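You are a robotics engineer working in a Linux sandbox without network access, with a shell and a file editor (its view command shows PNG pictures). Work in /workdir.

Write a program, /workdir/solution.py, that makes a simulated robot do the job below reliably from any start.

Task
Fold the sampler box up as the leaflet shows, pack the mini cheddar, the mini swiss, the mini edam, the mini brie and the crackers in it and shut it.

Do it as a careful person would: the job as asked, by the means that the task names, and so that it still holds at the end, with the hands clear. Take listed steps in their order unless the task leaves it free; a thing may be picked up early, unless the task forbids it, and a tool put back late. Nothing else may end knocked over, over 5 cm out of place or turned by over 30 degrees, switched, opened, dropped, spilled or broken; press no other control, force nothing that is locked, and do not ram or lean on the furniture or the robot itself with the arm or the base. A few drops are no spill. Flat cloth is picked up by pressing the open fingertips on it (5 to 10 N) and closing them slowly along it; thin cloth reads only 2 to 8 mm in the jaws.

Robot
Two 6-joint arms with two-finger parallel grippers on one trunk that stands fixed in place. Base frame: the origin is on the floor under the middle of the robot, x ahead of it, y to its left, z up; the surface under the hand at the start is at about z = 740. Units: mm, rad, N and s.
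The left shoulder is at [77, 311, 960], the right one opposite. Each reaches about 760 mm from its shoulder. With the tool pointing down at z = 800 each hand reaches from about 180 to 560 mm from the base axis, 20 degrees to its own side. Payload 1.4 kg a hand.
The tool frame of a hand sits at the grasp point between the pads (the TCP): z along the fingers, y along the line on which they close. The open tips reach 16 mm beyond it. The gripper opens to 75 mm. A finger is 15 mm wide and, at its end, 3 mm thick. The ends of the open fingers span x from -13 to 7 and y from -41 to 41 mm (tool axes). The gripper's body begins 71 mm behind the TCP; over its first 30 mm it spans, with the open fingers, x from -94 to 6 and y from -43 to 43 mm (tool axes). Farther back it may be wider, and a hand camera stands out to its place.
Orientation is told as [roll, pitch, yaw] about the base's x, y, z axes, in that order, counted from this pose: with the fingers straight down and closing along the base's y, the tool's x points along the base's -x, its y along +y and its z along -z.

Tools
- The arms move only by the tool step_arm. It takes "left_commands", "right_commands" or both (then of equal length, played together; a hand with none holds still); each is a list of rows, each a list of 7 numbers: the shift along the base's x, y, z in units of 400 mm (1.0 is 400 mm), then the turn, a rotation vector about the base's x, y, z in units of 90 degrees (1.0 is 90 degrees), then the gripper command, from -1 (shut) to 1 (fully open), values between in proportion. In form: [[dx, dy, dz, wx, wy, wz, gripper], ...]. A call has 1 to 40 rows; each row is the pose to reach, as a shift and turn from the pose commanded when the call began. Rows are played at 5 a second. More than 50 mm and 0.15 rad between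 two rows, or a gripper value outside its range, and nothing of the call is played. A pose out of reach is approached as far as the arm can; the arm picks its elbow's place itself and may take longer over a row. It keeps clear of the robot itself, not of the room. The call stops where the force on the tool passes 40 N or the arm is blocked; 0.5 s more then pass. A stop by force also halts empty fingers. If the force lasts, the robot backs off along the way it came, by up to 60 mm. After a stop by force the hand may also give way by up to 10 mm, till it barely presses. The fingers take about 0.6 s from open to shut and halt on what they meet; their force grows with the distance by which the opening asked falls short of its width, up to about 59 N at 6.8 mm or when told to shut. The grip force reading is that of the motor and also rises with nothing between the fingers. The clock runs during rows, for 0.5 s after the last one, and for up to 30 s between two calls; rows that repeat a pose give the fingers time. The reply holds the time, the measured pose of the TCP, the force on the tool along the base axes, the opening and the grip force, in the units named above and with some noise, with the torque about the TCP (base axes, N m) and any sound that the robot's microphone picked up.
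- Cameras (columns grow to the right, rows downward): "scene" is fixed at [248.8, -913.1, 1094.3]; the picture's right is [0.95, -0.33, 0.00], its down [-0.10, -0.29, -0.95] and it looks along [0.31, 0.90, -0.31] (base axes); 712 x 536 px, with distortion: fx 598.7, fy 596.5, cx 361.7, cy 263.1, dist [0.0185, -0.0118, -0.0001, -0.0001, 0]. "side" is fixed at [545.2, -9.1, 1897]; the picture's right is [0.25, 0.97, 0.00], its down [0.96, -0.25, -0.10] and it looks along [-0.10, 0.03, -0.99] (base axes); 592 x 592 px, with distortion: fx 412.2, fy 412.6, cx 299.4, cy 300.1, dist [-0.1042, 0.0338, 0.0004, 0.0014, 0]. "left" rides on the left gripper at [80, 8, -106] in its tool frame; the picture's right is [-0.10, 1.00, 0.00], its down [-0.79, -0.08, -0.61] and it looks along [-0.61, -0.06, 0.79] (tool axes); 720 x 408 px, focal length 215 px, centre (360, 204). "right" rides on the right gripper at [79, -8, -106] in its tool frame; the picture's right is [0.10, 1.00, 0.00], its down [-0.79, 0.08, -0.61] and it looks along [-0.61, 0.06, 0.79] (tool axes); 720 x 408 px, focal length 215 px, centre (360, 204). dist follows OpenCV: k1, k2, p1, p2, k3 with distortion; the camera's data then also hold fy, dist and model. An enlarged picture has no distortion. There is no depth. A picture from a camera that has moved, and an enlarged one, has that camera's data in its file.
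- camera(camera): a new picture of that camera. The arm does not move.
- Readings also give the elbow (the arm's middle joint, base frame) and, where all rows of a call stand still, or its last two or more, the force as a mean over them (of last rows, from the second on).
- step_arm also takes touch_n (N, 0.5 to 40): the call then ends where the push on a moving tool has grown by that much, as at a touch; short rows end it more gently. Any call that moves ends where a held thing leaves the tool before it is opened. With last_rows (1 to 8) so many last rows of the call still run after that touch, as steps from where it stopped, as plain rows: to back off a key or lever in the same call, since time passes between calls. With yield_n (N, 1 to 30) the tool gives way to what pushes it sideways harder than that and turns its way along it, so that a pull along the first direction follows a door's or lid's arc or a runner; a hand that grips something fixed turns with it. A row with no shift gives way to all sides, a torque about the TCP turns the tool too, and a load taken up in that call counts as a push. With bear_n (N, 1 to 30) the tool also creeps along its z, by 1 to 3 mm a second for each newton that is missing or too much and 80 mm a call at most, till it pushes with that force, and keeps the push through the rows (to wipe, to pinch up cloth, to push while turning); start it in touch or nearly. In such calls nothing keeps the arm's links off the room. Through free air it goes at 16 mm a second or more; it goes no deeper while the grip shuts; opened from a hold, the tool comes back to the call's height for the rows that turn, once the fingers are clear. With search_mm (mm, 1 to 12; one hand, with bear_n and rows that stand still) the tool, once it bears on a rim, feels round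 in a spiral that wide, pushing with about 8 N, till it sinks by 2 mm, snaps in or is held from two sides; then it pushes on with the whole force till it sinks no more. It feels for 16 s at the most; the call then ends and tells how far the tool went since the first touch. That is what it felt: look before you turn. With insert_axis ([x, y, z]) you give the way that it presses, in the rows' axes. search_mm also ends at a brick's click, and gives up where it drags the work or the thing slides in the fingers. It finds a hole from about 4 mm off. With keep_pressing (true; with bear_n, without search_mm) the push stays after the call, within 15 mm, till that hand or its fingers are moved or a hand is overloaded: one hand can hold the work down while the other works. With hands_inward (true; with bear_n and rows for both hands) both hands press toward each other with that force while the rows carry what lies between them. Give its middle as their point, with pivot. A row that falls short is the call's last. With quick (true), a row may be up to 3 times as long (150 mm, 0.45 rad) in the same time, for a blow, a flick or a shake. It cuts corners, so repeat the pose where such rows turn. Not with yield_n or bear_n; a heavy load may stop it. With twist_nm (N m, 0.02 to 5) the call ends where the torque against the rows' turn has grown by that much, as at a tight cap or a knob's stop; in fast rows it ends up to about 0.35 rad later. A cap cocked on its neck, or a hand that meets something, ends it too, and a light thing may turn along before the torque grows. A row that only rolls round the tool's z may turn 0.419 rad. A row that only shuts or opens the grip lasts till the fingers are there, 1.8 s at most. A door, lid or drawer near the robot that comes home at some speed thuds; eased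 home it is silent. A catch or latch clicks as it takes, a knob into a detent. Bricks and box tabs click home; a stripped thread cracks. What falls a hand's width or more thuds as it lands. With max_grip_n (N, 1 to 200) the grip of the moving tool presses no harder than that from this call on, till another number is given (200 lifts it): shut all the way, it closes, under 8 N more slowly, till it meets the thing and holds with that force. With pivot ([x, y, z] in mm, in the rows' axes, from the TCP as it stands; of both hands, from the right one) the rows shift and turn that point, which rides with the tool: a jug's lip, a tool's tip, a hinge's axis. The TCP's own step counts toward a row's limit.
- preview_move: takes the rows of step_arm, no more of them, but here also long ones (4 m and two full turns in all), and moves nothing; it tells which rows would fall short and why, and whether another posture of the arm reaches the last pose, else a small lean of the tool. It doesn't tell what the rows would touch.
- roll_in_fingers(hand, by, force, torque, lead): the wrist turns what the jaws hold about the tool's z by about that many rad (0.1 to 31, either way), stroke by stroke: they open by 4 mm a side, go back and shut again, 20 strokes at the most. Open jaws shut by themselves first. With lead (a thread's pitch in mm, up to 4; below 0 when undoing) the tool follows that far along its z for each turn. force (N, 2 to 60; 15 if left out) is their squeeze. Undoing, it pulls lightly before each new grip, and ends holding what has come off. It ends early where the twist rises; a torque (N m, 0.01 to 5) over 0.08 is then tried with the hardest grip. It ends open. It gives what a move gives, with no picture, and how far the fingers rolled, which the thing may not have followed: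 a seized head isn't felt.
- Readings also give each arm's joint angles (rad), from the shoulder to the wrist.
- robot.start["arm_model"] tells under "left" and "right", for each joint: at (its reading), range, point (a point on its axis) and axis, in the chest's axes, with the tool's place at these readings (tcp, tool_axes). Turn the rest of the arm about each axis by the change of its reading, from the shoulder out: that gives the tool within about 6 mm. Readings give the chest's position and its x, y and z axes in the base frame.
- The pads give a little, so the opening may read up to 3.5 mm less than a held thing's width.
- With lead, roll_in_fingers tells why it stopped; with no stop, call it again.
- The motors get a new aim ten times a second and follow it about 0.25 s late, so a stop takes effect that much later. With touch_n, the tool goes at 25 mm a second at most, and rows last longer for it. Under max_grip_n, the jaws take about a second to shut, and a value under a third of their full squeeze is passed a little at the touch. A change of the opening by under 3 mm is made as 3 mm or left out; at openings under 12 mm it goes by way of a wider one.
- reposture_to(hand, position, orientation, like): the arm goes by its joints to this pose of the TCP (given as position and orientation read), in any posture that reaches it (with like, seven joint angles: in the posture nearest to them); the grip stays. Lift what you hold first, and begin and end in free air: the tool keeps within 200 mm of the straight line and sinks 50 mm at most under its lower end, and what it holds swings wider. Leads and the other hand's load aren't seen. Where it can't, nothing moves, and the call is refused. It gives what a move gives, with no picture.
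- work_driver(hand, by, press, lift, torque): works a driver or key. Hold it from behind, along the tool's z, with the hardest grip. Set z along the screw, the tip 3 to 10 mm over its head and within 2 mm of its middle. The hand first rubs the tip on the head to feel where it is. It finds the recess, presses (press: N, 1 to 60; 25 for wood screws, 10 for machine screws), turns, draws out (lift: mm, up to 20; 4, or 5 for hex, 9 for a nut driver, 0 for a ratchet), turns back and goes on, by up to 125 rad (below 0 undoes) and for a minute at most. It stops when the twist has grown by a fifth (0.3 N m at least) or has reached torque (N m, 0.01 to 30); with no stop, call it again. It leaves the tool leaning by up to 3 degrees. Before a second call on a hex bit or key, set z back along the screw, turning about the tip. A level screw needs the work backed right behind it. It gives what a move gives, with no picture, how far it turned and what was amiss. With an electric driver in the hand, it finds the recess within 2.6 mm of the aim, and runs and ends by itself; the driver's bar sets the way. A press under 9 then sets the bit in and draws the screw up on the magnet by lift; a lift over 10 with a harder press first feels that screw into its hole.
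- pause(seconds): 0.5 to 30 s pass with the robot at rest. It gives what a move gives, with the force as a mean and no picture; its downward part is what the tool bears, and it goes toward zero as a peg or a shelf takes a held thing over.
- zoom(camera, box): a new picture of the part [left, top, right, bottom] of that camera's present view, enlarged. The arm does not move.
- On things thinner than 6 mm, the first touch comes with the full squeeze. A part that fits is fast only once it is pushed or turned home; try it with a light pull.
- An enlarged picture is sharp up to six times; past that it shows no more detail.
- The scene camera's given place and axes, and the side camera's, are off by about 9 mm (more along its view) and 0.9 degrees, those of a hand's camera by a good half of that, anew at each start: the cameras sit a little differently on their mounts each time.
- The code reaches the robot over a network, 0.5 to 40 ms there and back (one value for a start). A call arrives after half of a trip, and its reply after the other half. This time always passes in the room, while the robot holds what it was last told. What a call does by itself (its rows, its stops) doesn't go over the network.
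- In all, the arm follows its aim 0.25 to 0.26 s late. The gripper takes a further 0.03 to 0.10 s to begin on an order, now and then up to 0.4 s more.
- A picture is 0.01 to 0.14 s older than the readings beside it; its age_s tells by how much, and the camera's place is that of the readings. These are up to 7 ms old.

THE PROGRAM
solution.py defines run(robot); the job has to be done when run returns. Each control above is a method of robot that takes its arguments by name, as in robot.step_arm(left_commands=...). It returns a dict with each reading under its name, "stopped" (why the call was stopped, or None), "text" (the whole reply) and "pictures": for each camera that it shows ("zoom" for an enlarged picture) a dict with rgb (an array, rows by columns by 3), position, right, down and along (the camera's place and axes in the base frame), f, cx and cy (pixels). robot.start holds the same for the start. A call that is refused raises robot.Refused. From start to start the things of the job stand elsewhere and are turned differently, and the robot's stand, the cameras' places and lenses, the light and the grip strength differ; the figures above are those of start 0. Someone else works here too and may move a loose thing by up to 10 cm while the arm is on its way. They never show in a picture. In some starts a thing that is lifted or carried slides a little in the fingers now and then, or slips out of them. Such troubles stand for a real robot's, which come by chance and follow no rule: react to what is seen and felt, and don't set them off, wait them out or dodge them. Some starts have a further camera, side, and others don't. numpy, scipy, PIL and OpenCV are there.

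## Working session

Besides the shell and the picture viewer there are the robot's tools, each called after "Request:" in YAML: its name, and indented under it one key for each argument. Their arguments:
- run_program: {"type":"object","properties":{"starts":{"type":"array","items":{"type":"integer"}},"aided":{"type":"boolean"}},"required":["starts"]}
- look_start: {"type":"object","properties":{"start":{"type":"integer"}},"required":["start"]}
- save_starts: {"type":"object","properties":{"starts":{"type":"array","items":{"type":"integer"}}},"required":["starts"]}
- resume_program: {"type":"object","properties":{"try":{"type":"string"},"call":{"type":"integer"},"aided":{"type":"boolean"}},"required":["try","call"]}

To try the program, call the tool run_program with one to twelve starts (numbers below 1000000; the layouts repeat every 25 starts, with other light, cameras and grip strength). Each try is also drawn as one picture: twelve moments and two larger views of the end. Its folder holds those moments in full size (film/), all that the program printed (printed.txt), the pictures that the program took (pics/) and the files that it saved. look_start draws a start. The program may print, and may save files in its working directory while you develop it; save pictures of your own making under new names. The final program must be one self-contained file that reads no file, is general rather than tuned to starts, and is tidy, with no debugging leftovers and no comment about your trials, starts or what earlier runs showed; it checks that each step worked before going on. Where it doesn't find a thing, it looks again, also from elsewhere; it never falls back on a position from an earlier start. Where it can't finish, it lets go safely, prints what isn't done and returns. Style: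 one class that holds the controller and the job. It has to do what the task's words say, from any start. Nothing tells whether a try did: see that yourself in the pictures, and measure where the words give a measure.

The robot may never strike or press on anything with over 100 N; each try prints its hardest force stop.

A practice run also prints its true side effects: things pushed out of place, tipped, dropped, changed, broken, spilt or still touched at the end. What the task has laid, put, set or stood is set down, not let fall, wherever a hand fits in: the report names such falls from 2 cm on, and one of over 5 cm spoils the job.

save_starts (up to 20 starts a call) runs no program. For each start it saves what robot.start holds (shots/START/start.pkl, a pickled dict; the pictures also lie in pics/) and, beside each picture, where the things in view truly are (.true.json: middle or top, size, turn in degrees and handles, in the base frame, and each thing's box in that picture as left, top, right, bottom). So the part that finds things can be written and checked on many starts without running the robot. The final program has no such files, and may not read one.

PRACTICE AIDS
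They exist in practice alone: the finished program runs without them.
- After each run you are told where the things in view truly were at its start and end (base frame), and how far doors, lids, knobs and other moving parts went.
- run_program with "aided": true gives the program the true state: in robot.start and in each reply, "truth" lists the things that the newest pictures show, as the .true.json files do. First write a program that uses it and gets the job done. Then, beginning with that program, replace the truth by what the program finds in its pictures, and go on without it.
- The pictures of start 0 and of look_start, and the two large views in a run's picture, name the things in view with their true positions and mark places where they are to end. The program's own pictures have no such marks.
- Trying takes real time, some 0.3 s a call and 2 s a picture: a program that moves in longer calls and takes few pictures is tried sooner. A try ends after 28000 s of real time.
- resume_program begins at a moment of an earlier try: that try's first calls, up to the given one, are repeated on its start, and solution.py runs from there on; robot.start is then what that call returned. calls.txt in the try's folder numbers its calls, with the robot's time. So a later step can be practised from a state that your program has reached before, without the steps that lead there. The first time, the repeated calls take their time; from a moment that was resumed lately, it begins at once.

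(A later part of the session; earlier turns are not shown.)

Request:
run_program:
  starts: [719,720,722,723,724,717,700,703,708,710]

```text
start 719: the program ran to its end; ended at 1803 s after 2373 calls; force stops 0; side effects: none; picture: runs/133_start719/film.png
truly, at the start (base frame, mm): sampler box middle [506.0, 1.0, 741.0], turned 157.0 degrees; mini cheddar middle [639.0, 392.0, 751.0], turned 159.0 degrees; sampler box inside top [506.0, 0.0, 743.0], turned 157.0 degrees; mini swiss middle [330.0, -472.0, 751.0], turned -166.0 degrees; mini edam middle [446.0, 339.0, 751.0], turned -97.0 degrees; mini brie middle [657.0, 257.0, 751.0], turned -32.0 degrees; crackers middle [480.0, -558.0, 751.0], turned -160.0 degrees; sampler box lid flap middle [362.0, -339.0, 741.0], turned to 0.0 degrees (shut 90.0, open 0.0); sampler box lid middle [408.0, -230.0, 741.0], turned to 0.0 degrees (shut 90.0, open 0.0); sampler box right lid wing middle [303.0, -189.0, 741.0], turned to 0.0 degrees (shut 90.0, open 0.0); sampler box left lid wing middle [511.0, -278.0, 741.0], turned to 0.0 degrees (shut 90.0, open 0.0); sampler box right front ear middle [443.0, 167.0, 741.0], turned to -0.0 degrees (shut 90.0, open 0.0)
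truly, at the end (base frame, mm): sampler box middle [403.0, 58.0, 741.0], turned -173.0 degrees; mini cheddar middle [415.0, 54.0, 754.0], turned -173.0 degrees; sampler box inside top [403.0, 56.0, 743.0], turned -173.0 degrees; mini swiss middle [437.0, 108.0, 754.0], turned 6.0 degrees; mini edam middle [356.0, 97.0, 754.0], turned -171.0 degrees; mini brie middle [454.0, 9.0, 754.0], turned 5.0 degrees; crackers middle [365.0, -2.0, 754.0], turned -173.0 degrees; sampler box wall top middle [391.0, 155.0, 795.0], turned to 80.8 degrees (shut 90.0, open 0.0); sampler box right front ear middle [324.0, 147.0, 768.0], turned to 89.6 degrees (shut 90.0, open 0.0); sampler box front wall middle [390.0, 159.0, 768.0], turned to 89.5 degrees (shut 90.0, open 0.0); sampler box inner wall middle [391.0, 152.0, 769.0], turned to 98.3 degrees (shut 90.0, open 0.0); sampler box lid flap middle [392.0, 147.0, 766.0], turned to 86.1 degrees (shut 90.0, open 0.0); sampler box right back ear middle [349.0, -48.0, 768.0], turned to 89.5 degrees (shut 90.0, open 0.0); sampler box right side middle [307.0, 46.0, 768.0], turned to 89.6 degrees (shut 90.0, open 0.0); sampler box lid middle [404.0, 51.0, 791.0], turned to 93.8 degrees (shut 90.0, open 0.0); sampler box right lid wing middle [314.0, 43.0, 770.0], turned to 94.1 degrees (shut 90.0, open 0.0)
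truly, parts that move: sampler box lid flap turns from 90 (shut) to 0 (open) degrees: 0 at the start, 0 to 113.6 on the way, 86.1 at the end; sampler box lid turns from 90 (shut) to 0 (open) degrees: 0 at the start, -1.6 to 93.8 on the way, 93.8 at the end; sampler box right lid wing turns from 90 (shut) to 0 (open) degrees: 0 at the start, 0 to 172 on the way, 94.1 at the end; sampler box left lid wing turns from 90 (shut) to 0 (open) degrees: 0 at the start, 0 to 172 on the way, 90.4 at the end; sampler box right front ear turns from 90 (shut) to 0 (open) degrees: -0 at the start, -48.8 to 172 on the way, 89.6 at the end; sampler box back wall turns from 90 (shut) to 0 (open) degrees: -0 at the start, -0.1 to 90.5 on the way, 88.2 at the end; sampler box right back ear turns from 90 (shut) to 0 (open) degrees: 0 at the start, -52.6 to 172 on the way, 89.5 at the end; sampler box right side turns from 90 (shut) to 0 (open) degrees: 0 at the start, 0 to 153.1 on the way, 89.6 at the end

start 720: the program ran to its end; ended at 1897 s after 2336 calls; force stops 0; side effects: none; picture: runs/133_start720/film.png
truly, at the start (base frame, mm): sampler box middle [465.0, 153.0, 741.0], turned 154.0 degrees; mini cheddar middle [480.0, 525.0, 751.0], turned 127.0 degrees; sampler box inside top [464.0, 151.0, 743.0], turned 154.0 degrees; mini swiss middle [405.0, -333.0, 751.0], turned 59.0 degrees; mini edam middle [717.0, 319.0, 751.0], turned 106.0 degrees; mini brie middle [581.0, 527.0, 751.0], turned 137.0 degrees; crackers middle [627.0, -333.0, 751.0], turned -1.0 degrees; sampler box right lid wing middle [251.0, -25.0, 741.0], turned to 0.0 degrees (shut 90.0, open 0.0); sampler box lid middle [354.0, -72.0, 741.0], turned to 0.0 degrees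 (shut 90.0, open 0.0); sampler box right back ear middle [298.0, 93.0, 741.0], turned to 0.0 degrees (shut 90.0, open 0.0); sampler box lid flap middle [301.0, -178.0, 741.0], turned to 0.0 degrees (shut 90.0, open 0.0); sampler box back wall middle [408.0, 38.0, 741.0], turned to -0.0 degrees (shut 90.0, open 0.0); sampler box right side middle [355.0, 208.0, 741.0], turned to 0.0 degrees (shut 90.0, open 0.0); sampler box right front ear middle [412.0, 322.0, 741.0], turned to -0.0 degrees (shut 90.0, open 0.0); sampler box left lid wing middle [453.0, -126.0, 741.0], turned to 0.0 degrees (shut 90.0, open 0.0); sampler box left back ear middle [519.0, -16.0, 741.0], turned to 0.0 degrees (shut 90.0, open 0.0)
truly, at the end (base frame, mm): sampler box middle [409.0, 19.0, 741.0], turned 179.0 degrees; mini cheddar middle [417.0, 20.0, 754.0], turned 180.0 degrees; sampler box inside top [409.0, 17.0, 743.0], turned 179.0 degrees; mini swiss middle [447.0, -29.0, 754.0], turned -2.0 degrees; mini edam middle [370.0, 65.0, 754.0], turned 179.0 degrees; mini brie middle [448.0, 66.0, 754.0], turned -1.0 degrees; crackers middle [366.0, -30.0, 754.0], turned 0.0 degrees; sampler box wall top middle [410.0, 118.0, 795.0], turned to 80.1 degrees (shut 90.0, open 0.0); sampler box right front ear middle [342.0, 118.0, 768.0], turned to 89.6 degrees (shut 90.0, open 0.0); sampler box front wall middle [410.0, 121.0, 768.0], turned to 89.6 degrees (shut 90.0, open 0.0); sampler box inner wall middle [410.0, 114.0, 770.0], turned to 99.0 degrees (shut 90.0, open 0.0); sampler box lid flap middle [410.0, 110.0, 766.0], turned to 86.3 degrees (shut 90.0, open 0.0); sampler box right back ear middle [341.0, -79.0, 768.0], turned to 89.5 degrees (shut 90.0, open 0.0); sampler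 box back wall middle [408.0, -83.0, 768.0], turned to 88.3 degrees (shut 90.0, open 0.0); sampler box left back ear middle [475.0, -80.0, 768.0], turned to 89.5 degrees (shut 90.0, open 0.0)
truly, parts that move: sampler box right lid wing turns from 90 (shut) to 0 (open) degrees: 0 at the start, 0 to 172 on the way, 93.5 at the end; sampler box lid turns from 90 (shut) to 0 (open) degrees: 0 at the start, -1.9 to 93.6 on the way, 93.6 at the end; sampler box right back ear turns from 90 (shut) to 0 (open) degrees: 0 at the start, -75.7 to 172 on the way, 89.5 at the end; sampler box lid flap turns from 90 (shut) to 0 (open) degrees: 0 at the start, 0 to 112.4 on the way, 86.3 at the end; sampler box back wall turns from 90 (shut) to 0 (open) degrees: -0 at the start, -0.3 to 90.5 on the way, 88.3 at the end; sampler box right side turns from 90 (shut) to 0 (open) degrees: 0 at the start, 0 to 160.3 on the way, 89.5 at the end; sampler box right front ear turns from 90 (shut) to 0 (open) degrees: -0 at the start, -75.8 to 172 on the way, 89.6 at the end; sampler box left lid wing turns from 90 (shut) to 0 (open) degrees: 0 at the start, 0 to 172 on the way, 96 at the end

start 722: the program ran to its end; ended at 2011 s after 2550 calls; force stops 0; side effects: none; picture: runs/133_start722/film.png
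truly, at the start (base frame, mm): sampler box middle [417.0, -21.0, 741.0], turned 174.0 degrees; mini cheddar middle [511.0, 260.0, 751.0], turned 85.0 degrees; sampler box inside top [417.0, -23.0, 743.0], turned 174.0 degrees; mini swiss middle [404.0, -555.0, 751.0], turned -16.0 degrees; mini edam middle [383.0, 271.0, 751.0], turned -17.0 degrees; mini brie middle [673.0, 206.0, 751.0], turned -32.0 degrees; crackers middle [508.0, -542.0, 751.0], turned 56.0 degrees; sampler box right front ear middle [307.0, 118.0, 741.0], turned to -0.0 degrees (shut 90.0, open 0.0); sampler box lid flap middle [380.0, -389.0, 741.0], turned to 0.0 degrees (shut 90.0, open 0.0); sampler box right side middle [294.0, -9.0, 741.0], turned to 0.0 degrees (shut 90.0, open 0.0); sampler box front wall middle [430.0, 107.0, 741.0], turned to -0.0 degrees (shut 90.0, open 0.0); sampler box wall top middle [432.0, 136.0, 741.0], turned to -0.0 degrees (shut 90.0, open 0.0); sampler box inner wall middle [435.0, 166.0, 741.0], turned to 0.0 degrees (shut 90.0, open 0.0); sampler box right back ear middle [282.0, -136.0, 741.0], turned to 0.0 degrees (shut 90.0, open 0.0); sampler box right lid wing middle [279.0, -263.0, 741.0], turned to 0.0 degrees (shut 90.0, open 0.0); sampler box lid middle [392.0, -271.0, 741.0], turned to 0.0 degrees (shut 90.0, open 0.0)
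truly, at the end (base frame, mm): sampler box middle [406.0, 56.0, 741.0], turned -173.0 degrees; mini cheddar middle [416.0, 54.0, 754.0], turned 6.0 degrees; sampler box inside top [406.0, 54.0, 743.0], turned -173.0 degrees; mini swiss middle [438.0, 104.0, 754.0], turned 7.0 degrees; mini edam middle [355.0, 95.0, 754.0], turned -174.0 degrees; mini brie middle [448.0, 6.0, 754.0], turned 7.0 degrees; crackers middle [368.0, -2.0, 754.0], turned 7.0 degrees; sampler box wall top middle [394.0, 154.0, 795.0], turned to 81.0 degrees (shut 90.0, open 0.0); sampler box right front ear middle [327.0, 145.0, 768.0], turned to 89.6 degrees (shut 90.0, open 0.0); sampler box front wall middle [394.0, 157.0, 768.0], turned to 89.5 degrees (shut 90.0, open 0.0); sampler box inner wall middle [394.0, 150.0, 769.0], turned to 98.2 degrees (shut 90.0, open 0.0); sampler box lid flap middle [395.0, 146.0, 766.0], turned to 86.5 degrees (shut 90.0, open 0.0); sampler box right back ear middle [351.0, -50.0, 768.0], turned to 89.5 degrees (shut 90.0, open 0.0); sampler box right side middle [310.0, 44.0, 768.0], turned to 89.5 degrees (shut 90.0, open 0.0); sampler box lid middle [407.0, 49.0, 791.0], turned to 93.5 degrees (shut 90.0, open 0.0); sampler box right lid wing middle [315.0, 41.0, 770.0], turned to 91.1 degrees (shut 90.0, open 0.0)
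truly, parts that move: sampler box right front ear turns from 90 (shut) to 0 (open) degrees: -0 at the start, -73.6 to 171.8 on the way, 89.6 at the end; sampler box lid flap turns from 90 (shut) to 0 (open) degrees: 0 at the start, 0 to 112 on the way, 86.5 at the end; sampler box right side turns from 90 (shut) to 0 (open) degrees: 0 at the start, 0 to 159.5 on the way, 89.5 at the end; sampler box front wall turns from 90 (shut) to 0 (open) degrees: -0 at the start, -0.1 to 90.5 on the way, 89.5 at the end; sampler box wall top turns from 90 (shut) to 0 (open) degrees: -0 at the start, -0.6 to 97.9 on the way, 81 at the end; sampler box inner wall turns from 90 (shut) to 0 (open) degrees: 0 at the start, -0.2 to 109.1 on the way, 98.2 at the end; sampler box right back ear turns from 90 (shut) to 0 (open) degrees: 0 at the start, -73.6 to 172 on the way, 89.5 at the end; sampler box right lid wing turns from 90 (shut) to 0 (open) degrees: 0 at the start, 0 to 172 on the way, 91.1 at the end

start 723: the program ran to its end; ended at 1860 s after 2415 calls; force stops 0; side effects: none; picture: runs/133_start723/film.png
truly, at the start (base frame, mm): sampler box middle [467.0, 56.0, 741.0], turned 160.0 degrees; mini cheddar middle [377.0, 421.0, 751.0], turned 145.0 degrees; sampler box inside top [466.0, 55.0, 743.0], turned 160.0 degrees; mini swiss middle [407.0, -398.0, 751.0], turned -67.0 degrees; mini edam middle [377.0, 296.0, 751.0], turned 5.0 degrees; mini brie middle [666.0, 57.0, 751.0], turned 72.0 degrees; crackers middle [641.0, -381.0, 751.0], turned 109.0 degrees; sampler box right side middle [351.0, 98.0, 741.0], turned to 0.0 degrees (shut 90.0, open 0.0); sampler box right front ear middle [394.0, 218.0, 741.0], turned to -0.0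 degrees (shut 90.0, open 0.0); sampler box front wall middle [510.0, 177.0, 741.0], turned to -0.0 degrees (shut 90.0, open 0.0); sampler box wall top middle [520.0, 205.0, 741.0], turned to -0.0 degrees (shut 90.0, open 0.0); sampler box right back ear middle [308.0, -23.0, 741.0], turned to 0.0 degrees (shut 90.0, open 0.0); sampler box inner wall middle [530.0, 233.0, 741.0], turned to 0.0 degrees (shut 90.0, open 0.0); sampler box lid flap middle [343.0, -292.0, 741.0], turned to 0.0 degrees (shut 90.0, open 0.0); sampler box back wall middle [424.0, -65.0, 741.0], turned to -0.0 degrees (shut 90.0, open 0.0); sampler box left side middle [583.0, 15.0, 741.0], turned to 0.0 degrees (shut 90.0, open 0.0)
truly, at the end (base frame, mm): sampler box middle [410.0, 25.0, 741.0], turned 179.0 degrees; mini cheddar middle [421.0, 22.0, 754.0], turned 179.0 degrees; sampler box inside top [410.0, 23.0, 743.0], turned 179.0 degrees; mini swiss middle [448.0, -25.0, 754.0], turned -1.0 degrees; mini edam middle [369.0, 75.0, 754.0], turned 179.0 degrees; mini brie middle [448.0, 70.0, 759.0], turned -2.0 degrees; crackers middle [365.0, -25.0, 754.0], turned -178.0 degrees; sampler box right front ear middle [344.0, 124.0, 768.0], turned to 89.6 degrees (shut 90.0, open 0.0); sampler box wall top middle [411.0, 124.0, 795.0], turned to 80.7 degrees (shut 90.0, open 0.0); sampler box front wall middle [411.0, 127.0, 768.0], turned to 89.5 degrees (shut 90.0, open 0.0); sampler box inner wall middle [411.0, 120.0, 770.0], turned to 98.5 degrees (shut 90.0, open 0.0); sampler box lid flap middle [411.0, 116.0, 770.0], turned to 87.6 degrees (shut 90.0, open 0.0); sampler box right back ear middle [341.0, -73.0, 768.0], turned to 89.5 degrees (shut 90.0, open 0.0); sampler box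 back wall middle [409.0, -77.0, 768.0], turned to 88.3 degrees (shut 90.0, open 0.0); sampler box left back ear middle [476.0, -74.0, 768.0], turned to 89.5 degrees (shut 90.0, open 0.0)
truly, parts that move: sampler box right side turns from 90 (shut) to 0 (open) degrees: 0 at the start, 0 to 159.6 on the way, 89.3 at the end; sampler box right front ear turns from 90 (shut) to 0 (open) degrees: -0 at the start, -74.7 to 172 on the way, 89.6 at the end; sampler box front wall turns from 90 (shut) to 0 (open) degrees: -0 at the start, -1.1 to 90.7 on the way, 89.5 at the end; sampler box wall top turns from 90 (shut) to 0 (open) degrees: -0 at the start, -0 to 97.6 on the way, 80.7 at the end; sampler box right back ear turns from 90 (shut) to 0 (open) degrees: 0 at the start, -74.6 to 170.5 on the way, 89.5 at the end; sampler box inner wall turns from 90 (shut) to 0 (open) degrees: 0 at the start, -0.1 to 109.8 on the way, 98.5 at the end; sampler box lid flap turns from 90 (shut) to 0 (open) degrees: 0 at the start, 0 to 115.1 on the way, 87.6 at the end; sampler box back wall turns from 90 (shut) to 0 (open) degrees: -0 at the start, -0.4 to 90.5 on the way, 88.3 at the end

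start 724: the program ran to its end; ended at 1748 s after 2282 calls; force stops 1, the hardest at 44 N; side effects: none; picture: runs/133_start724/film.png
truly, at the start (base frame, mm): sampler box middle [364.0, -15.0, 741.0], turned -162.0 degrees; mini cheddar middle [598.0, 275.0, 751.0], turned 114.0 degrees; sampler box inside top [365.0, -16.0, 743.0], turned -162.0 degrees; mini swiss middle [339.0, -575.0, 751.0], turned -67.0 degrees; mini edam middle [360.0, 285.0, 751.0], turned 144.0 degrees; mini brie middle [564.0, 154.0, 751.0], turned 97.0 degrees; crackers middle [543.0, -467.0, 751.0], turned -159.0 degrees; sampler box right back ear middle [286.0, -174.0, 741.0], turned to 0.0 degrees (shut 90.0, open 0.0); sampler box right lid wing middle [335.0, -292.0, 741.0], turned to 0.0 degrees (shut 90.0, open 0.0); sampler box back wall middle [404.0, -137.0, 741.0], turned to -0.0 degrees (shut 90.0, open 0.0); sampler box lid middle [442.0, -254.0, 741.0], turned to 0.0 degrees (shut 90.0, open 0.0); sampler box right side middle [247.0, -52.0, 741.0], turned to 0.0 degrees (shut 90.0, open 0.0); sampler box lid flap middle [478.0, -366.0, 741.0], turned to 0.0 degrees (shut 90.0, open 0.0); sampler box left lid wing middle [550.0, -222.0, 741.0], turned to 0.0 degrees (shut 90.0, open 0.0); sampler box left back ear middle [521.0, -98.0, 741.0], turned to 0.0 degrees (shut 90.0, open 0.0); sampler box left side middle [481.0, 23.0, 741.0], turned to 0.0 degrees (shut 90.0, open 0.0)
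truly, at the end (base frame, mm): sampler box middle [412.0, 50.0, 741.0], turned -173.0 degrees; mini cheddar middle [422.0, 49.0, 754.0], turned 6.0 degrees; sampler box inside top [412.0, 49.0, 743.0], turned -173.0 degrees; mini swiss middle [456.0, 4.0, 754.0], turned 5.0 degrees; mini edam middle [364.0, 90.0, 754.0], turned -175.0 degrees; mini brie middle [445.0, 99.0, 754.0], turned 4.0 degrees; crackers middle [375.0, -4.0, 754.0], turned -173.0 degrees; sampler box wall top middle [400.0, 148.0, 795.0], turned to 80.7 degrees (shut 90.0, open 0.0); sampler box right front ear middle [334.0, 140.0, 768.0], turned to 89.6 degrees (shut 90.0, open 0.0); sampler box front wall middle [400.0, 151.0, 768.0], turned to 89.5 degrees (shut 90.0, open 0.0); sampler box inner wall middle [401.0, 144.0, 770.0], turned to 98.4 degrees (shut 90.0, open 0.0); sampler box lid flap middle [401.0, 140.0, 766.0], turned to 85.8 degrees (shut 90.0, open 0.0); sampler box right back ear middle [357.0, -56.0, 768.0], turned to 89.5 degrees (shut 90.0, open 0.0); sampler box right side middle [316.0, 39.0, 768.0], turned to 89.6 degrees (shut 90.0, open 0.0); sampler box right lid wing middle [323.0, 35.0, 770.0], turned to 94.6 degrees (shut 90.0, open 0.0); sampler box lid middle [413.0, 43.0, 791.0], turned to 94.1 degrees (shut 90.0, open 0.0)
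truly, parts that move: sampler box right back ear turns from 90 (shut) to 0 (open) degrees: 0 at the start, -76.5 to 172 on the way, 89.5 at the end; sampler box right lid wing turns from 90 (shut) to 0 (open) degrees: 0 at the start, 0 to 172 on the way, 94.6 at the end; sampler box back wall turns from 90 (shut) to 0 (open) degrees: -0 at the start, -0.1 to 90.5 on the way, 87.9 at the end; sampler box lid turns from 90 (shut) to 0 (open) degrees: 0 at the start, -2.5 to 94.1 on the way, 94.1 at the end; sampler box right side turns from 90 (shut) to 0 (open) degrees: 0 at the start, 0 to 160.4 on the way, 89.6 at the end; sampler box lid flap turns from 90 (shut) to 0 (open) degrees: 0 at the start, 0 to 113.8 on the way, 85.8 at the end; sampler box left lid wing turns from 90 (shut) to 0 (open) degrees: 0 at the start, 0 to 172 on the way, 95.9 at the end; sampler box left back ear turns from 90 (shut) to 0 (open) degrees: 0 at the start, -72.7 to 172 on the way, 89.5 at the end

start 717: the program ran to its end; ended at 2904 s after 3479 calls; force stops 3, the hardest at 44 N; side effects: none; picture: runs/133_start717/film.png
truly, at the start (base frame, mm): sampler box middle [493.0, -59.0, 741.0], turned 2.0 degrees; mini cheddar middle [388.0, 489.0, 751.0], turned -136.0 degrees; sampler box inside top [493.0, -57.0, 743.0], turned 2.0 degrees; mini swiss middle [461.0, -411.0, 751.0], turned 115.0 degrees; mini edam middle [410.0, 383.0, 751.0], turned 10.0 degrees; mini brie middle [534.0, 397.0, 751.0], turned 25.0 degrees; crackers middle [626.0, -411.0, 751.0], turned 2.0 degrees; sampler box left lid wing middle [372.0, 192.0, 741.0], turned to 0.0 degrees (shut 90.0, open 0.0); sampler box left back ear middle [366.0, 65.0, 741.0], turned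 to 0.0 degrees (shut 90.0, open 0.0); sampler box lid middle [485.0, 192.0, 741.0], turned to 0.0 degrees (shut 90.0, open 0.0); sampler box back wall middle [489.0, 69.0, 741.0], turned to -0.0 degrees (shut 90.0, open 0.0); sampler box lid flap middle [482.0, 311.0, 741.0], turned to 0.0 degrees (shut 90.0, open 0.0); sampler box left side middle [370.0, -63.0, 741.0], turned to 0.0 degrees (shut 90.0, open 0.0); sampler box right lid wing middle [598.0, 199.0, 741.0], turned to 0.0 degrees (shut 90.0, open 0.0); sampler box right back ear middle [612.0, 72.0, 741.0], turned to 0.0 degrees (shut 90.0, open 0.0); sampler box inner wall middle [499.0, -246.0, 741.0], turned to 0.0 degrees (shut 90.0, open 0.0)
truly, at the end (base frame, mm): sampler box middle [398.0, -27.0, 741.0], turned -1.0 degrees; mini cheddar middle [409.0, -26.0, 754.0], turned 179.0 degrees; sampler box inside top [398.0, -26.0, 743.0], turned -1.0 degrees; mini swiss middle [439.0, -77.0, 754.0], turned -1.0 degrees; mini edam middle [356.0, -73.0, 754.0], turned 178.0 degrees; mini brie middle [440.0, 21.0, 754.0], turned 1.0 degrees; crackers middle [357.0, 23.0, 754.0], turned -1.0 degrees; sampler box wall top middle [396.0, -126.0, 795.0], turned to 81.1 degrees (shut 90.0, open 0.0); sampler box left front ear middle [329.0, -124.0, 768.0], turned to 89.6 degrees (shut 90.0, open 0.0); sampler box front wall middle [396.0, -129.0, 768.0], turned to 89.5 degrees (shut 90.0, open 0.0); sampler box inner wall middle [396.0, -122.0, 769.0], turned to 98.1 degrees (shut 90.0, open 0.0); sampler box lid flap middle [396.0, -119.0, 766.0], turned to 88.6 degrees (shut 90.0, open 0.0); sampler box left back ear middle [333.0, 73.0, 768.0], turned to 89.8 degrees (shut 90.0, open 0.0); sampler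 box back wall middle [401.0, 74.0, 768.0], turned to 90.3 degrees (shut 90.0, open 0.0); sampler box left side middle [302.0, -25.0, 768.0], turned to 89.4 degrees (shut 90.0, open 0.0); sampler box right back ear middle [468.0, 70.0, 768.0], turned to 89.8 degrees (shut 90.0, open 0.0)
truly, parts that move: sampler box left lid wing turns from 90 (shut) to 0 (open) degrees: 0 at the start, 0 to 172 on the way, 93.8 at the end; sampler box left back ear turns from 90 (shut) to 0 (open) degrees: 0 at the start, -74 to 172 on the way, 89.8 at the end; sampler box lid turns from 90 (shut) to 0 (open) degrees: 0 at the start, -1.6 to 91.6 on the way, 91.6 at the end; sampler box back wall turns from 90 (shut) to 0 (open) degrees: -0 at the start, -0.5 to 90.5 on the way, 90.3 at the end; sampler box lid flap turns from 90 (shut) to 0 (open) degrees: 0 at the start, 0 to 120.1 on the way, 88.6 at the end; sampler box left side turns from 90 (shut) to 0 (open) degrees: 0 at the start, 0 to 159.8 on the way, 89.4 at the end; sampler box right lid wing turns from 90 (shut) to 0 (open) degrees: 0 at the start, 0 to 172 on the way, 95.6 at the end; sampler box right back ear turns from 90 (shut) to 0 (open) degrees: 0 at the start, -54.1 to 172 on the way, 89.8 at the end

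start 700: the program ran to its end; ended at 1977 s after 2575 calls; force stops 0; side effects: none; picture: runs/133_start700/film.png
truly, at the start (base frame, mm): sampler box middle [439.0, -1.0, 741.0], turned 148.0 degrees; mini cheddar middle [345.0, 285.0, 751.0], turned -123.0 degrees; sampler box inside top [438.0, -2.0, 743.0], turned 148.0 degrees; mini swiss middle [327.0, -412.0, 751.0], turned -27.0 degrees; mini edam middle [714.0, 122.0, 751.0], turned -161.0 degrees; mini brie middle [581.0, 319.0, 751.0], turned -156.0 degrees; crackers middle [579.0, -403.0, 751.0], turned -84.0 degrees; sampler box lid middle [308.0, -215.0, 741.0], turned to 0.0 degrees (shut 90.0, open 0.0); sampler box back wall middle [372.0, -110.0, 741.0], turned to -0.0 degrees (shut 90.0, open 0.0); sampler box left lid wing middle [402.0, -277.0, 741.0], turned to 0.0 degrees (shut 90.0, open 0.0); sampler box right lid wing middle [209.0, -159.0, 741.0], turned to 0.0 degrees (shut 90.0, open 0.0); sampler box left back ear middle [477.0, -174.0, 741.0], turned to 0.0 degrees (shut 90.0, open 0.0); sampler box right back ear middle [268.0, -45.0, 741.0], turned to 0.0 degrees (shut 90.0, open 0.0); sampler box lid flap middle [246.0, -316.0, 741.0], turned to 0.0 degrees (shut 90.0, open 0.0); sampler box left side middle [544.0, -65.0, 741.0], turned to 0.0 degrees (shut 90.0, open 0.0); sampler box right side middle [334.0, 64.0, 741.0], turned to 0.0 degrees (shut 90.0, open 0.0)
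truly, at the end (base frame, mm): sampler box middle [382.0, 17.0, 741.0], turned -180.0 degrees; mini cheddar middle [390.0, 14.0, 754.0], turned -180.0 degrees; sampler box inside top [382.0, 15.0, 743.0], turned -180.0 degrees; mini swiss middle [422.0, 64.0, 754.0], turned -1.0 degrees; mini edam middle [343.0, 60.0, 754.0], turned 178.0 degrees; mini brie middle [424.0, -36.0, 754.0], turned 1.0 degrees; crackers middle [342.0, -41.0, 754.0], turned -178.0 degrees; sampler box wall top middle [382.0, 115.0, 795.0], turned to 79.7 degrees (shut 90.0, open 0.0); sampler box right front ear middle [314.0, 115.0, 768.0], turned to 89.6 degrees (shut 90.0, open 0.0); sampler box front wall middle [382.0, 119.0, 768.0], turned to 89.6 degrees (shut 90.0, open 0.0); sampler box inner wall middle [382.0, 111.0, 770.0], turned to 99.4 degrees (shut 90.0, open 0.0); sampler box lid flap middle [382.0, 108.0, 766.0], turned to 88.6 degrees (shut 90.0, open 0.0); sampler box right back ear middle [315.0, -82.0, 768.0], turned to 89.8 degrees (shut 90.0, open 0.0); sampler box left front ear middle [449.0, 116.0, 768.0], turned to 89.6 degrees (shut 90.0, open 0.0); sampler box back wall middle [383.0, -85.0, 768.0], turned to 90.3 degrees (shut 90.0, open 0.0); sampler box left back ear middle [450.0, -81.0, 768.0], turned to 89.8 degrees (shut 90.0, open 0.0)
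truly, parts that move: sampler box lid turns from 90 (shut) to 0 (open) degrees: 0 at the start, -2.3 to 91.7 on the way, 91.7 at the end; sampler box back wall turns from 90 (shut) to 0 (open) degrees: -0 at the start, -0.6 to 90.5 on the way, 90.3 at the end; sampler box left lid wing turns from 90 (shut) to 0 (open) degrees: 0 at the start, 0 to 172 on the way, 101.5 at the end; sampler box right lid wing turns from 90 (shut) to 0 (open) degrees: 0 at the start, 0 to 172 on the way, 88.1 at the end; sampler box left back ear turns from 90 (shut) to 0 (open) degrees: 0 at the start, -58 to 172 on the way, 89.8 at the end; sampler box right back ear turns from 90 (shut) to 0 (open) degrees: 0 at the start, -74.8 to 172 on the way, 89.8 at the end; sampler box lid flap turns from 90 (shut) to 0 (open) degrees: 0 at the start, 0 to 117.8 on the way, 88.6 at the end; sampler box left side turns from 90 (shut) to 0 (open) degrees: 0 at the start, 0 to 156.1 on the way, 89.4 at the end

start 703: the program ran to its end; ended at 2103 s after 2645 calls; force stops 0; side effects: none; picture: runs/133_start703/film.png
truly, at the start (base frame, mm): sampler box middle [441.0, -62.0, 741.0], turned -166.0 degrees; mini cheddar middle [425.0, 234.0, 751.0], turned -41.0 degrees; sampler box inside top [441.0, -63.0, 743.0], turned -166.0 degrees; mini swiss middle [297.0, -288.0, 751.0], turned -74.0 degrees; mini edam middle [635.0, 233.0, 751.0], turned -65.0 degrees; mini brie middle [505.0, 339.0, 751.0], turned -116.0 degrees; crackers middle [574.0, -518.0, 751.0], turned -179.0 degrees; sampler box right side middle [322.0, -92.0, 741.0], turned to 0.0 degrees (shut 90.0, open 0.0); sampler box right back ear middle [353.0, -216.0, 741.0], turned to 0.0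 degrees (shut 90.0, open 0.0); sampler box right front ear middle [290.0, 32.0, 741.0], turned to -0.0 degrees (shut 90.0, open 0.0); sampler box back wall middle [473.0, -186.0, 741.0], turned to -0.0 degrees (shut 90.0, open 0.0); sampler box front wall middle [409.0, 63.0, 741.0], turned to -0.0 degrees (shut 90.0, open 0.0); sampler box wall top middle [402.0, 92.0, 741.0], turned to -0.0 degrees (shut 90.0, open 0.0); sampler box right lid wing middle [395.0, -336.0, 741.0], turned to 0.0 degrees (shut 90.0, open 0.0); sampler box inner wall middle [395.0, 120.0, 741.0], turned to 0.0 degrees (shut 90.0, open 0.0); sampler box left side middle [560.0, -31.0, 741.0], turned to 0.0 degrees (shut 90.0, open 0.0)
truly, at the end (base frame, mm): sampler box middle [401.0, 23.0, 741.0], turned -179.0 degrees; mini cheddar middle [411.0, 22.0, 754.0], turned -180.0 degrees; sampler box inside top [401.0, 21.0, 743.0], turned -179.0 degrees; mini swiss middle [358.0, 66.0, 754.0], turned -180.0 degrees; mini edam middle [440.0, 70.0, 754.0], turned 1.0 degrees; mini brie middle [444.0, -27.0, 754.0], turned 1.0 degrees; crackers middle [361.0, -28.0, 754.0], turned -178.0 degrees; sampler box wall top middle [399.0, 121.0, 795.0], turned to 80.9 degrees (shut 90.0, open 0.0); sampler box right front ear middle [332.0, 120.0, 768.0], turned to 89.6 degrees (shut 90.0, open 0.0); sampler box front wall middle [399.0, 124.0, 768.0], turned to 89.5 degrees (shut 90.0, open 0.0); sampler box inner wall middle [399.0, 117.0, 769.0], turned to 98.2 degrees (shut 90.0, open 0.0); sampler box lid flap middle [399.0, 114.0, 766.0], turned to 88.6 degrees (shut 90.0, open 0.0); sampler box right back ear middle [335.0, -77.0, 768.0], turned to 89.8 degrees (shut 90.0, open 0.0);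 sampler box back wall middle [403.0, -79.0, 768.0], turned to 90.3 degrees (shut 90.0, open 0.0); sampler box left back ear middle [470.0, -75.0, 768.0], turned to 89.8 degrees (shut 90.0, open 0.0)
truly, parts that move: sampler box right side turns from 90 (shut) to 0 (open) degrees: 0 at the start, 0 to 160.4 on the way, 89.4 at the end; sampler box right back ear turns from 90 (shut) to 0 (open) degrees: 0 at the start, -76 to 163.8 on the way, 89.8 at the end; sampler box right front ear turns from 90 (shut) to 0 (open) degrees: -0 at the start, -76.1 to 172 on the way, 89.6 at the end; sampler box back wall turns from 90 (shut) to 0 (open) degrees: -0 at the start, -0.3 to 90.5 on the way, 90.3 at the end; sampler box front wall turns from 90 (shut) to 0 (open) degrees: -0 at the start, -0.4 to 90.8 on the way, 89.5 at the end; sampler box wall top turns from 90 (shut) to 0 (open) degrees: -0 at the start, -0 to 97.9 on the way, 80.9 at the end; sampler box right lid wing turns from 90 (shut) to 0 (open) degrees: 0 at the start, 0 to 172 on the way, 94.2 at the end; sampler box inner wall turns from 90 (shut) to 0 (open) degrees: 0 at the start, 0 to 102.7 on the way, 98.2 at the end

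start 708: the program ran to its end; ended at 1771 s after 2350 calls; force stops 3, the hardest at 40 N; side effects: none; picture: runs/133_start708/film.png
truly, at the start (base frame, mm): sampler box middle [376.0, 71.0, 741.0], turned 155.0 degrees; mini cheddar middle [320.0, 360.0, 751.0], turned 96.0 degrees; sampler box inside top [375.0, 70.0, 743.0], turned 155.0 degrees; mini swiss middle [484.0, -437.0, 751.0], turned 38.0 degrees; mini edam middle [554.0, 335.0, 751.0], turned -91.0 degrees; mini brie middle [475.0, 460.0, 751.0], turned 157.0 degrees; crackers middle [380.0, -440.0, 751.0], turned -18.0 degrees; sampler box lid flap middle [222.0, -265.0, 741.0], turned to 0.0 degrees (shut 90.0, open 0.0); sampler box left lid wing middle [373.0, -207.0, 741.0], turned to 0.0 degrees (shut 90.0, open 0.0); sampler box right front ear middle [317.0, 238.0, 741.0], turned to -0.0 degrees (shut 90.0, open 0.0); sampler box lid middle [271.0, -157.0, 741.0], turned to 0.0 degrees (shut 90.0, open 0.0); sampler box inner wall middle [454.0, 242.0, 741.0], turned to -0.0 degrees (shut 90.0, open 0.0); sampler box wall top middle [442.0, 215.0, 741.0], turned to -0.0 degrees (shut 90.0, open 0.0); sampler box front wall middle [429.0, 188.0, 741.0], turned to -0.0 degrees (shut 90.0, open 0.0)
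truly, at the end (base frame, mm): sampler box middle [407.0, 16.0, 741.0], turned 178.0 degrees; mini cheddar middle [417.0, 15.0, 754.0], turned 177.0 degrees; sampler box inside top [407.0, 14.0, 743.0], turned 178.0 degrees; mini swiss middle [446.0, -35.0, 754.0], turned -2.0 degrees; mini edam middle [367.0, 63.0, 754.0], turned 178.0 degrees; mini brie middle [449.0, 61.0, 754.0], turned -2.0 degrees; crackers middle [365.0, -35.0, 754.0], turned -2.0 degrees; sampler box wall top middle [411.0, 114.0, 795.0], turned to 80.8 degrees (shut 90.0, open 0.0); sampler box right front ear middle [344.0, 117.0, 768.0], turned to 89.6 degrees (shut 90.0, open 0.0); sampler box front wall middle [411.0, 117.0, 768.0], turned to 89.5 degrees (shut 90.0, open 0.0); sampler box inner wall middle [411.0, 110.0, 770.0], turned to 98.4 degrees (shut 90.0, open 0.0); sampler box lid flap middle [411.0, 106.0, 766.0], turned to 85.6 degrees (shut 90.0, open 0.0); sampler box right back ear middle [336.0, -80.0, 768.0], turned to 89.5 degrees (shut 90.0, open 0.0); sampler box back wall middle [403.0, -87.0, 768.0], turned to 87.8 degrees (shut 90.0, open 0.0); sampler box right side middle [310.0, 19.0, 768.0], turned to 89.6 degrees (shut 90.0, open 0.0); sampler box right lid wing middle [316.0, 15.0, 770.0], turned to 93.9 degrees (shut 90.0, open 0.0)
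truly, parts that move: sampler box lid flap turns from 90 (shut) to 0 (open) degrees: 0 at the start, 0 to 112.4 on the way, 85.6 at the end; sampler box left lid wing turns from 90 (shut) to 0 (open) degrees: 0 at the start, 0 to 172 on the way, 98.2 at the end; sampler box right front ear turns from 90 (shut) to 0 (open) degrees: -0 at the start, -73.2 to 172 on the way, 89.6 at the end; sampler box lid turns from 90 (shut) to 0 (open) degrees: 0 at the start, -1.8 to 94.2 on the way, 94.2 at the end; sampler box inner wall turns from 90 (shut) to 0 (open) degrees: -0 at the start, -0.2 to 109.5 on the way, 98.4 at the end; sampler box wall top turns from 90 (shut) to 0 (open) degrees: -0 at the start, -0.4 to 101.8 on the way, 80.8 at the end; sampler box front wall turns from 90 (shut) to 0 (open) degrees: -0 at the start, -0.1 to 90.7 on the way, 89.5 at the end; sampler box right side turns from 90 (shut) to 0 (open) degrees: 0 at the start, 0 to 159.5 on the way, 89.6 at the end

start 710: the program ran to its end; ended at 2026 s after 2567 calls; force stops 0; side effects: none; picture: runs/133_start710/film.png
truly, at the start (base frame, mm): sampler box middle [407.0, 151.0, 741.0], turned -179.0 degrees; mini cheddar middle [258.0, 439.0, 751.0], turned -162.0 degrees; sampler box inside top [407.0, 150.0, 743.0], turned -179.0 degrees; mini swiss middle [310.0, -409.0, 751.0], turned 152.0 degrees; mini edam middle [385.0, 451.0, 751.0], turned -35.0 degrees; mini brie middle [502.0, 436.0, 751.0], turned -45.0 degrees; crackers middle [523.0, -398.0, 751.0], turned 86.0 degrees; sampler box right front ear middle [281.0, 277.0, 741.0], turned to -0.0 degrees (shut 90.0, open 0.0); sampler box front wall middle [404.0, 279.0, 741.0], turned to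 -0.0 degrees (shut 90.0, open 0.0); sampler box right side middle [283.0, 149.0, 741.0], turned to 0.0 degrees (shut 90.0, open 0.0); sampler box wall top middle [404.0, 309.0, 741.0], turned to -0.0 degrees (shut 90.0, open 0.0); sampler box lid flap middle [413.0, -218.0, 741.0], turned to 0.0 degrees (shut 90.0, open 0.0); sampler box inner wall middle [403.0, 339.0, 741.0], turned to 0.0 degrees (shut 90.0, open 0.0); sampler box left front ear middle [527.0, 281.0, 741.0], turned to -0.0 degrees (shut 90.0, open 0.0); sampler box right back ear middle [286.0, 22.0, 741.0], turned to 0.0 degrees (shut 90.0, open 0.0); sampler box left side middle [530.0, 153.0, 741.0], turned to 0.0 degrees (shut 90.0, open 0.0)
truly, at the end (base frame, mm): sampler box middle [396.0, 22.0, 741.0], turned -179.0 degrees; mini cheddar middle [404.0, 23.0, 754.0], turned -179.0 degrees; sampler box inside top [396.0, 20.0, 743.0], turned -179.0 degrees; mini swiss middle [439.0, -25.0, 754.0], turned 2.0 degrees; mini edam middle [353.0, 68.0, 754.0], turned -179.0 degrees; mini brie middle [433.0, 70.0, 754.0], turned 1.0 degrees; crackers middle [358.0, -28.0, 754.0], turned -179.0 degrees; sampler box wall top middle [394.0, 120.0, 795.0], turned to 79.6 degrees (shut 90.0, open 0.0); sampler box front wall middle [394.0, 124.0, 768.0], turned to 89.6 degrees (shut 90.0, open 0.0); sampler box inner wall middle [394.0, 117.0, 770.0], turned to 99.5 degrees (shut 90.0, open 0.0); sampler box lid flap middle [394.0, 113.0, 766.0], turned to 88.3 degrees (shut 90.0, open 0.0); sampler box right back ear middle [331.0, -78.0, 768.0], turned to 89.6 degrees (shut 90.0, open 0.0); sampler box left front ear middle [461.0, 122.0, 768.0], turned to 89.6 degrees (shut 90.0, open 0.0);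 sampler box back wall middle [398.0, -80.0, 768.0], turned to 90.0 degrees (shut 90.0, open 0.0); sampler box left back ear middle [465.0, -75.0, 768.0], turned to 89.6 degrees (shut 90.0, open 0.0); sampler box right side middle [299.0, 20.0, 768.0], turned to 89.4 degrees (shut 90.0, open 0.0)
truly, parts that move: sampler box right front ear turns from 90 (shut) to 0 (open) degrees: -0 at the start, -28.9 to 172 on the way, 89.6 at the end; sampler box front wall turns from 90 (shut) to 0 (open) degrees: -0 at the start, -0.2 to 91.3 on the way, 89.6 at the end; sampler box right side turns from 90 (shut) to 0 (open) degrees: 0 at the start, 0 to 151.6 on the way, 89.4 at the end; sampler box wall top turns from 90 (shut) to 0 (open) degrees: -0 at the start, -0 to 101 on the way, 79.6 at the end; sampler box lid flap turns from 90 (shut) to 0 (open) degrees: 0 at the start, 0 to 113.8 on the way, 88.3 at the end; sampler box inner wall turns from 90 (shut) to 0 (open) degrees: 0 at the start, -0.1 to 109 on the way, 99.5 at the end; sampler box left front ear turns from 90 (shut) to 0 (open) degrees: -0 at the start, -63.9 to 172 on the way, 89.6 at the end; sampler box right back ear turns from 90 (shut) to 0 (open) degrees: 0 at the start, -42.8 to 162.6 on the way, 89.6 at the end
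```

```bash
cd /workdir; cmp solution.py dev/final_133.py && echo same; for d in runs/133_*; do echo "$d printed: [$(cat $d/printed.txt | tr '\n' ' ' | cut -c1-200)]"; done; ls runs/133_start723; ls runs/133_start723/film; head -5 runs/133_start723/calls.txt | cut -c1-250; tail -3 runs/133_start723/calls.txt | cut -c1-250
```

```text
same
runs/133_start700 printed: []
runs/133_start703 printed: []
runs/133_start708 printed: []
runs/133_start710 printed: []
runs/133_start717 printed: []
runs/133_start719 printed: []
runs/133_start720 printed: []
runs/133_start722 printed: []
runs/133_start723 printed: []
runs/133_start724 printed: []
calls.txt
film
film.png
pics
printed.txt
solution.py
00_0s.png
01_82s.png
02_199s.png
03_466s.png
04_637s.png
05_854s.png
06_1097s.png
07_1236s.png
08_1407s.png
09_1565s.png
10_1660s.png
11_1860s.png
1 0.1 s preview_move
2 3.0 s step_arm
3 3.0 s preview_move
4 5.1 s step_arm
5 5.1 s camera
2413 1859.6 s zoom
2414 1859.6 s zoom
2415 1859.6 s zoom
```

View /workdir/runs/133_start723/film.png

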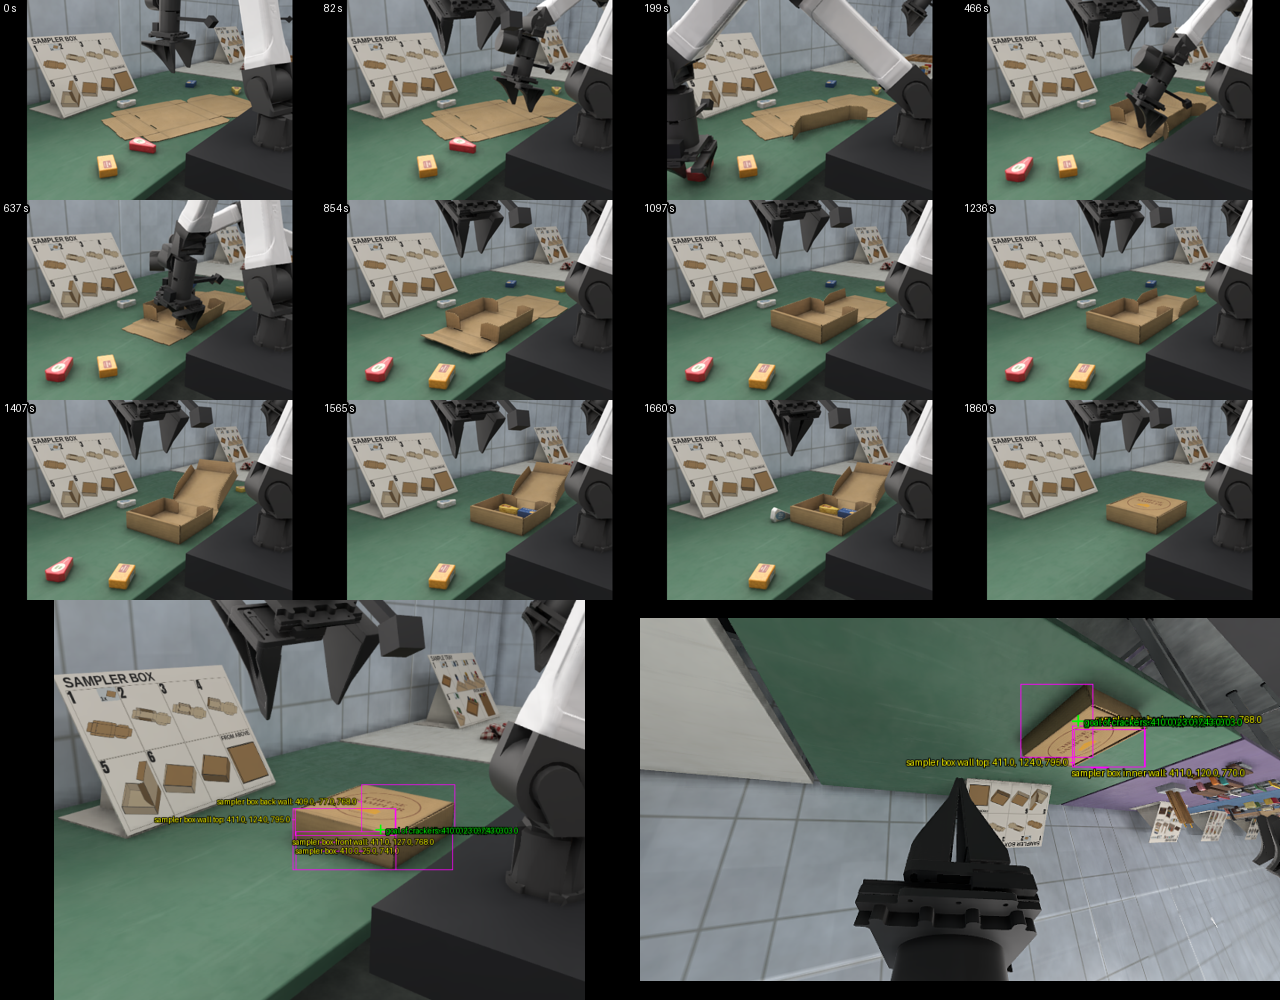

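```bash
cd /workdir; grep -n '"pause"' solution.py; for d in runs/133_*; do echo "$d pauses at: $(grep pause $d/calls.txt | awk '{printf "%s(%ss) ",$1,$2}')"; done; python - <<'EOF'
import cv2,glob,numpy as np,re
tiles=[]
for d in sorted(glob.glob('/workdir/runs/133_*')):
    fs=sorted(glob.glob(d+'/pics/*_zoom.png'),key=lambda f:int(re.search(r'(\d+)_zoom',f)[1]))[-4:]
    im=cv2.resize(cv2.imread(fs[0]),(480,360)); cv2.putText(im,d[-3:],(8,28),0,1,(0,255,255),2); tiles.append(im)
    if d.endswith('723'):
        extra=[cv2.resize(cv2.imread(f),(480,360)) for f in (fs[3],fs[2])]
tiles+=extra
cv2.imwrite('/workdir/dev/m.png',np.vstack([np.hstack(tiles[i:i+4]) for i in (0,4,8)]))
EOF
```

```text
1077:            self.call("pause", seconds=0.7)
runs/133_start700 pauses at: 
runs/133_start703 pauses at: 
runs/133_start708 pauses at: 
runs/133_start710 pauses at: 
runs/133_start717 pauses at: 
runs/133_start719 pauses at: 
runs/133_start720 pauses at: 
runs/133_start722 pauses at: 356(317.8s) 357(319.0s) 
runs/133_start723 pauses at: 
runs/133_start724 pauses at: 
```

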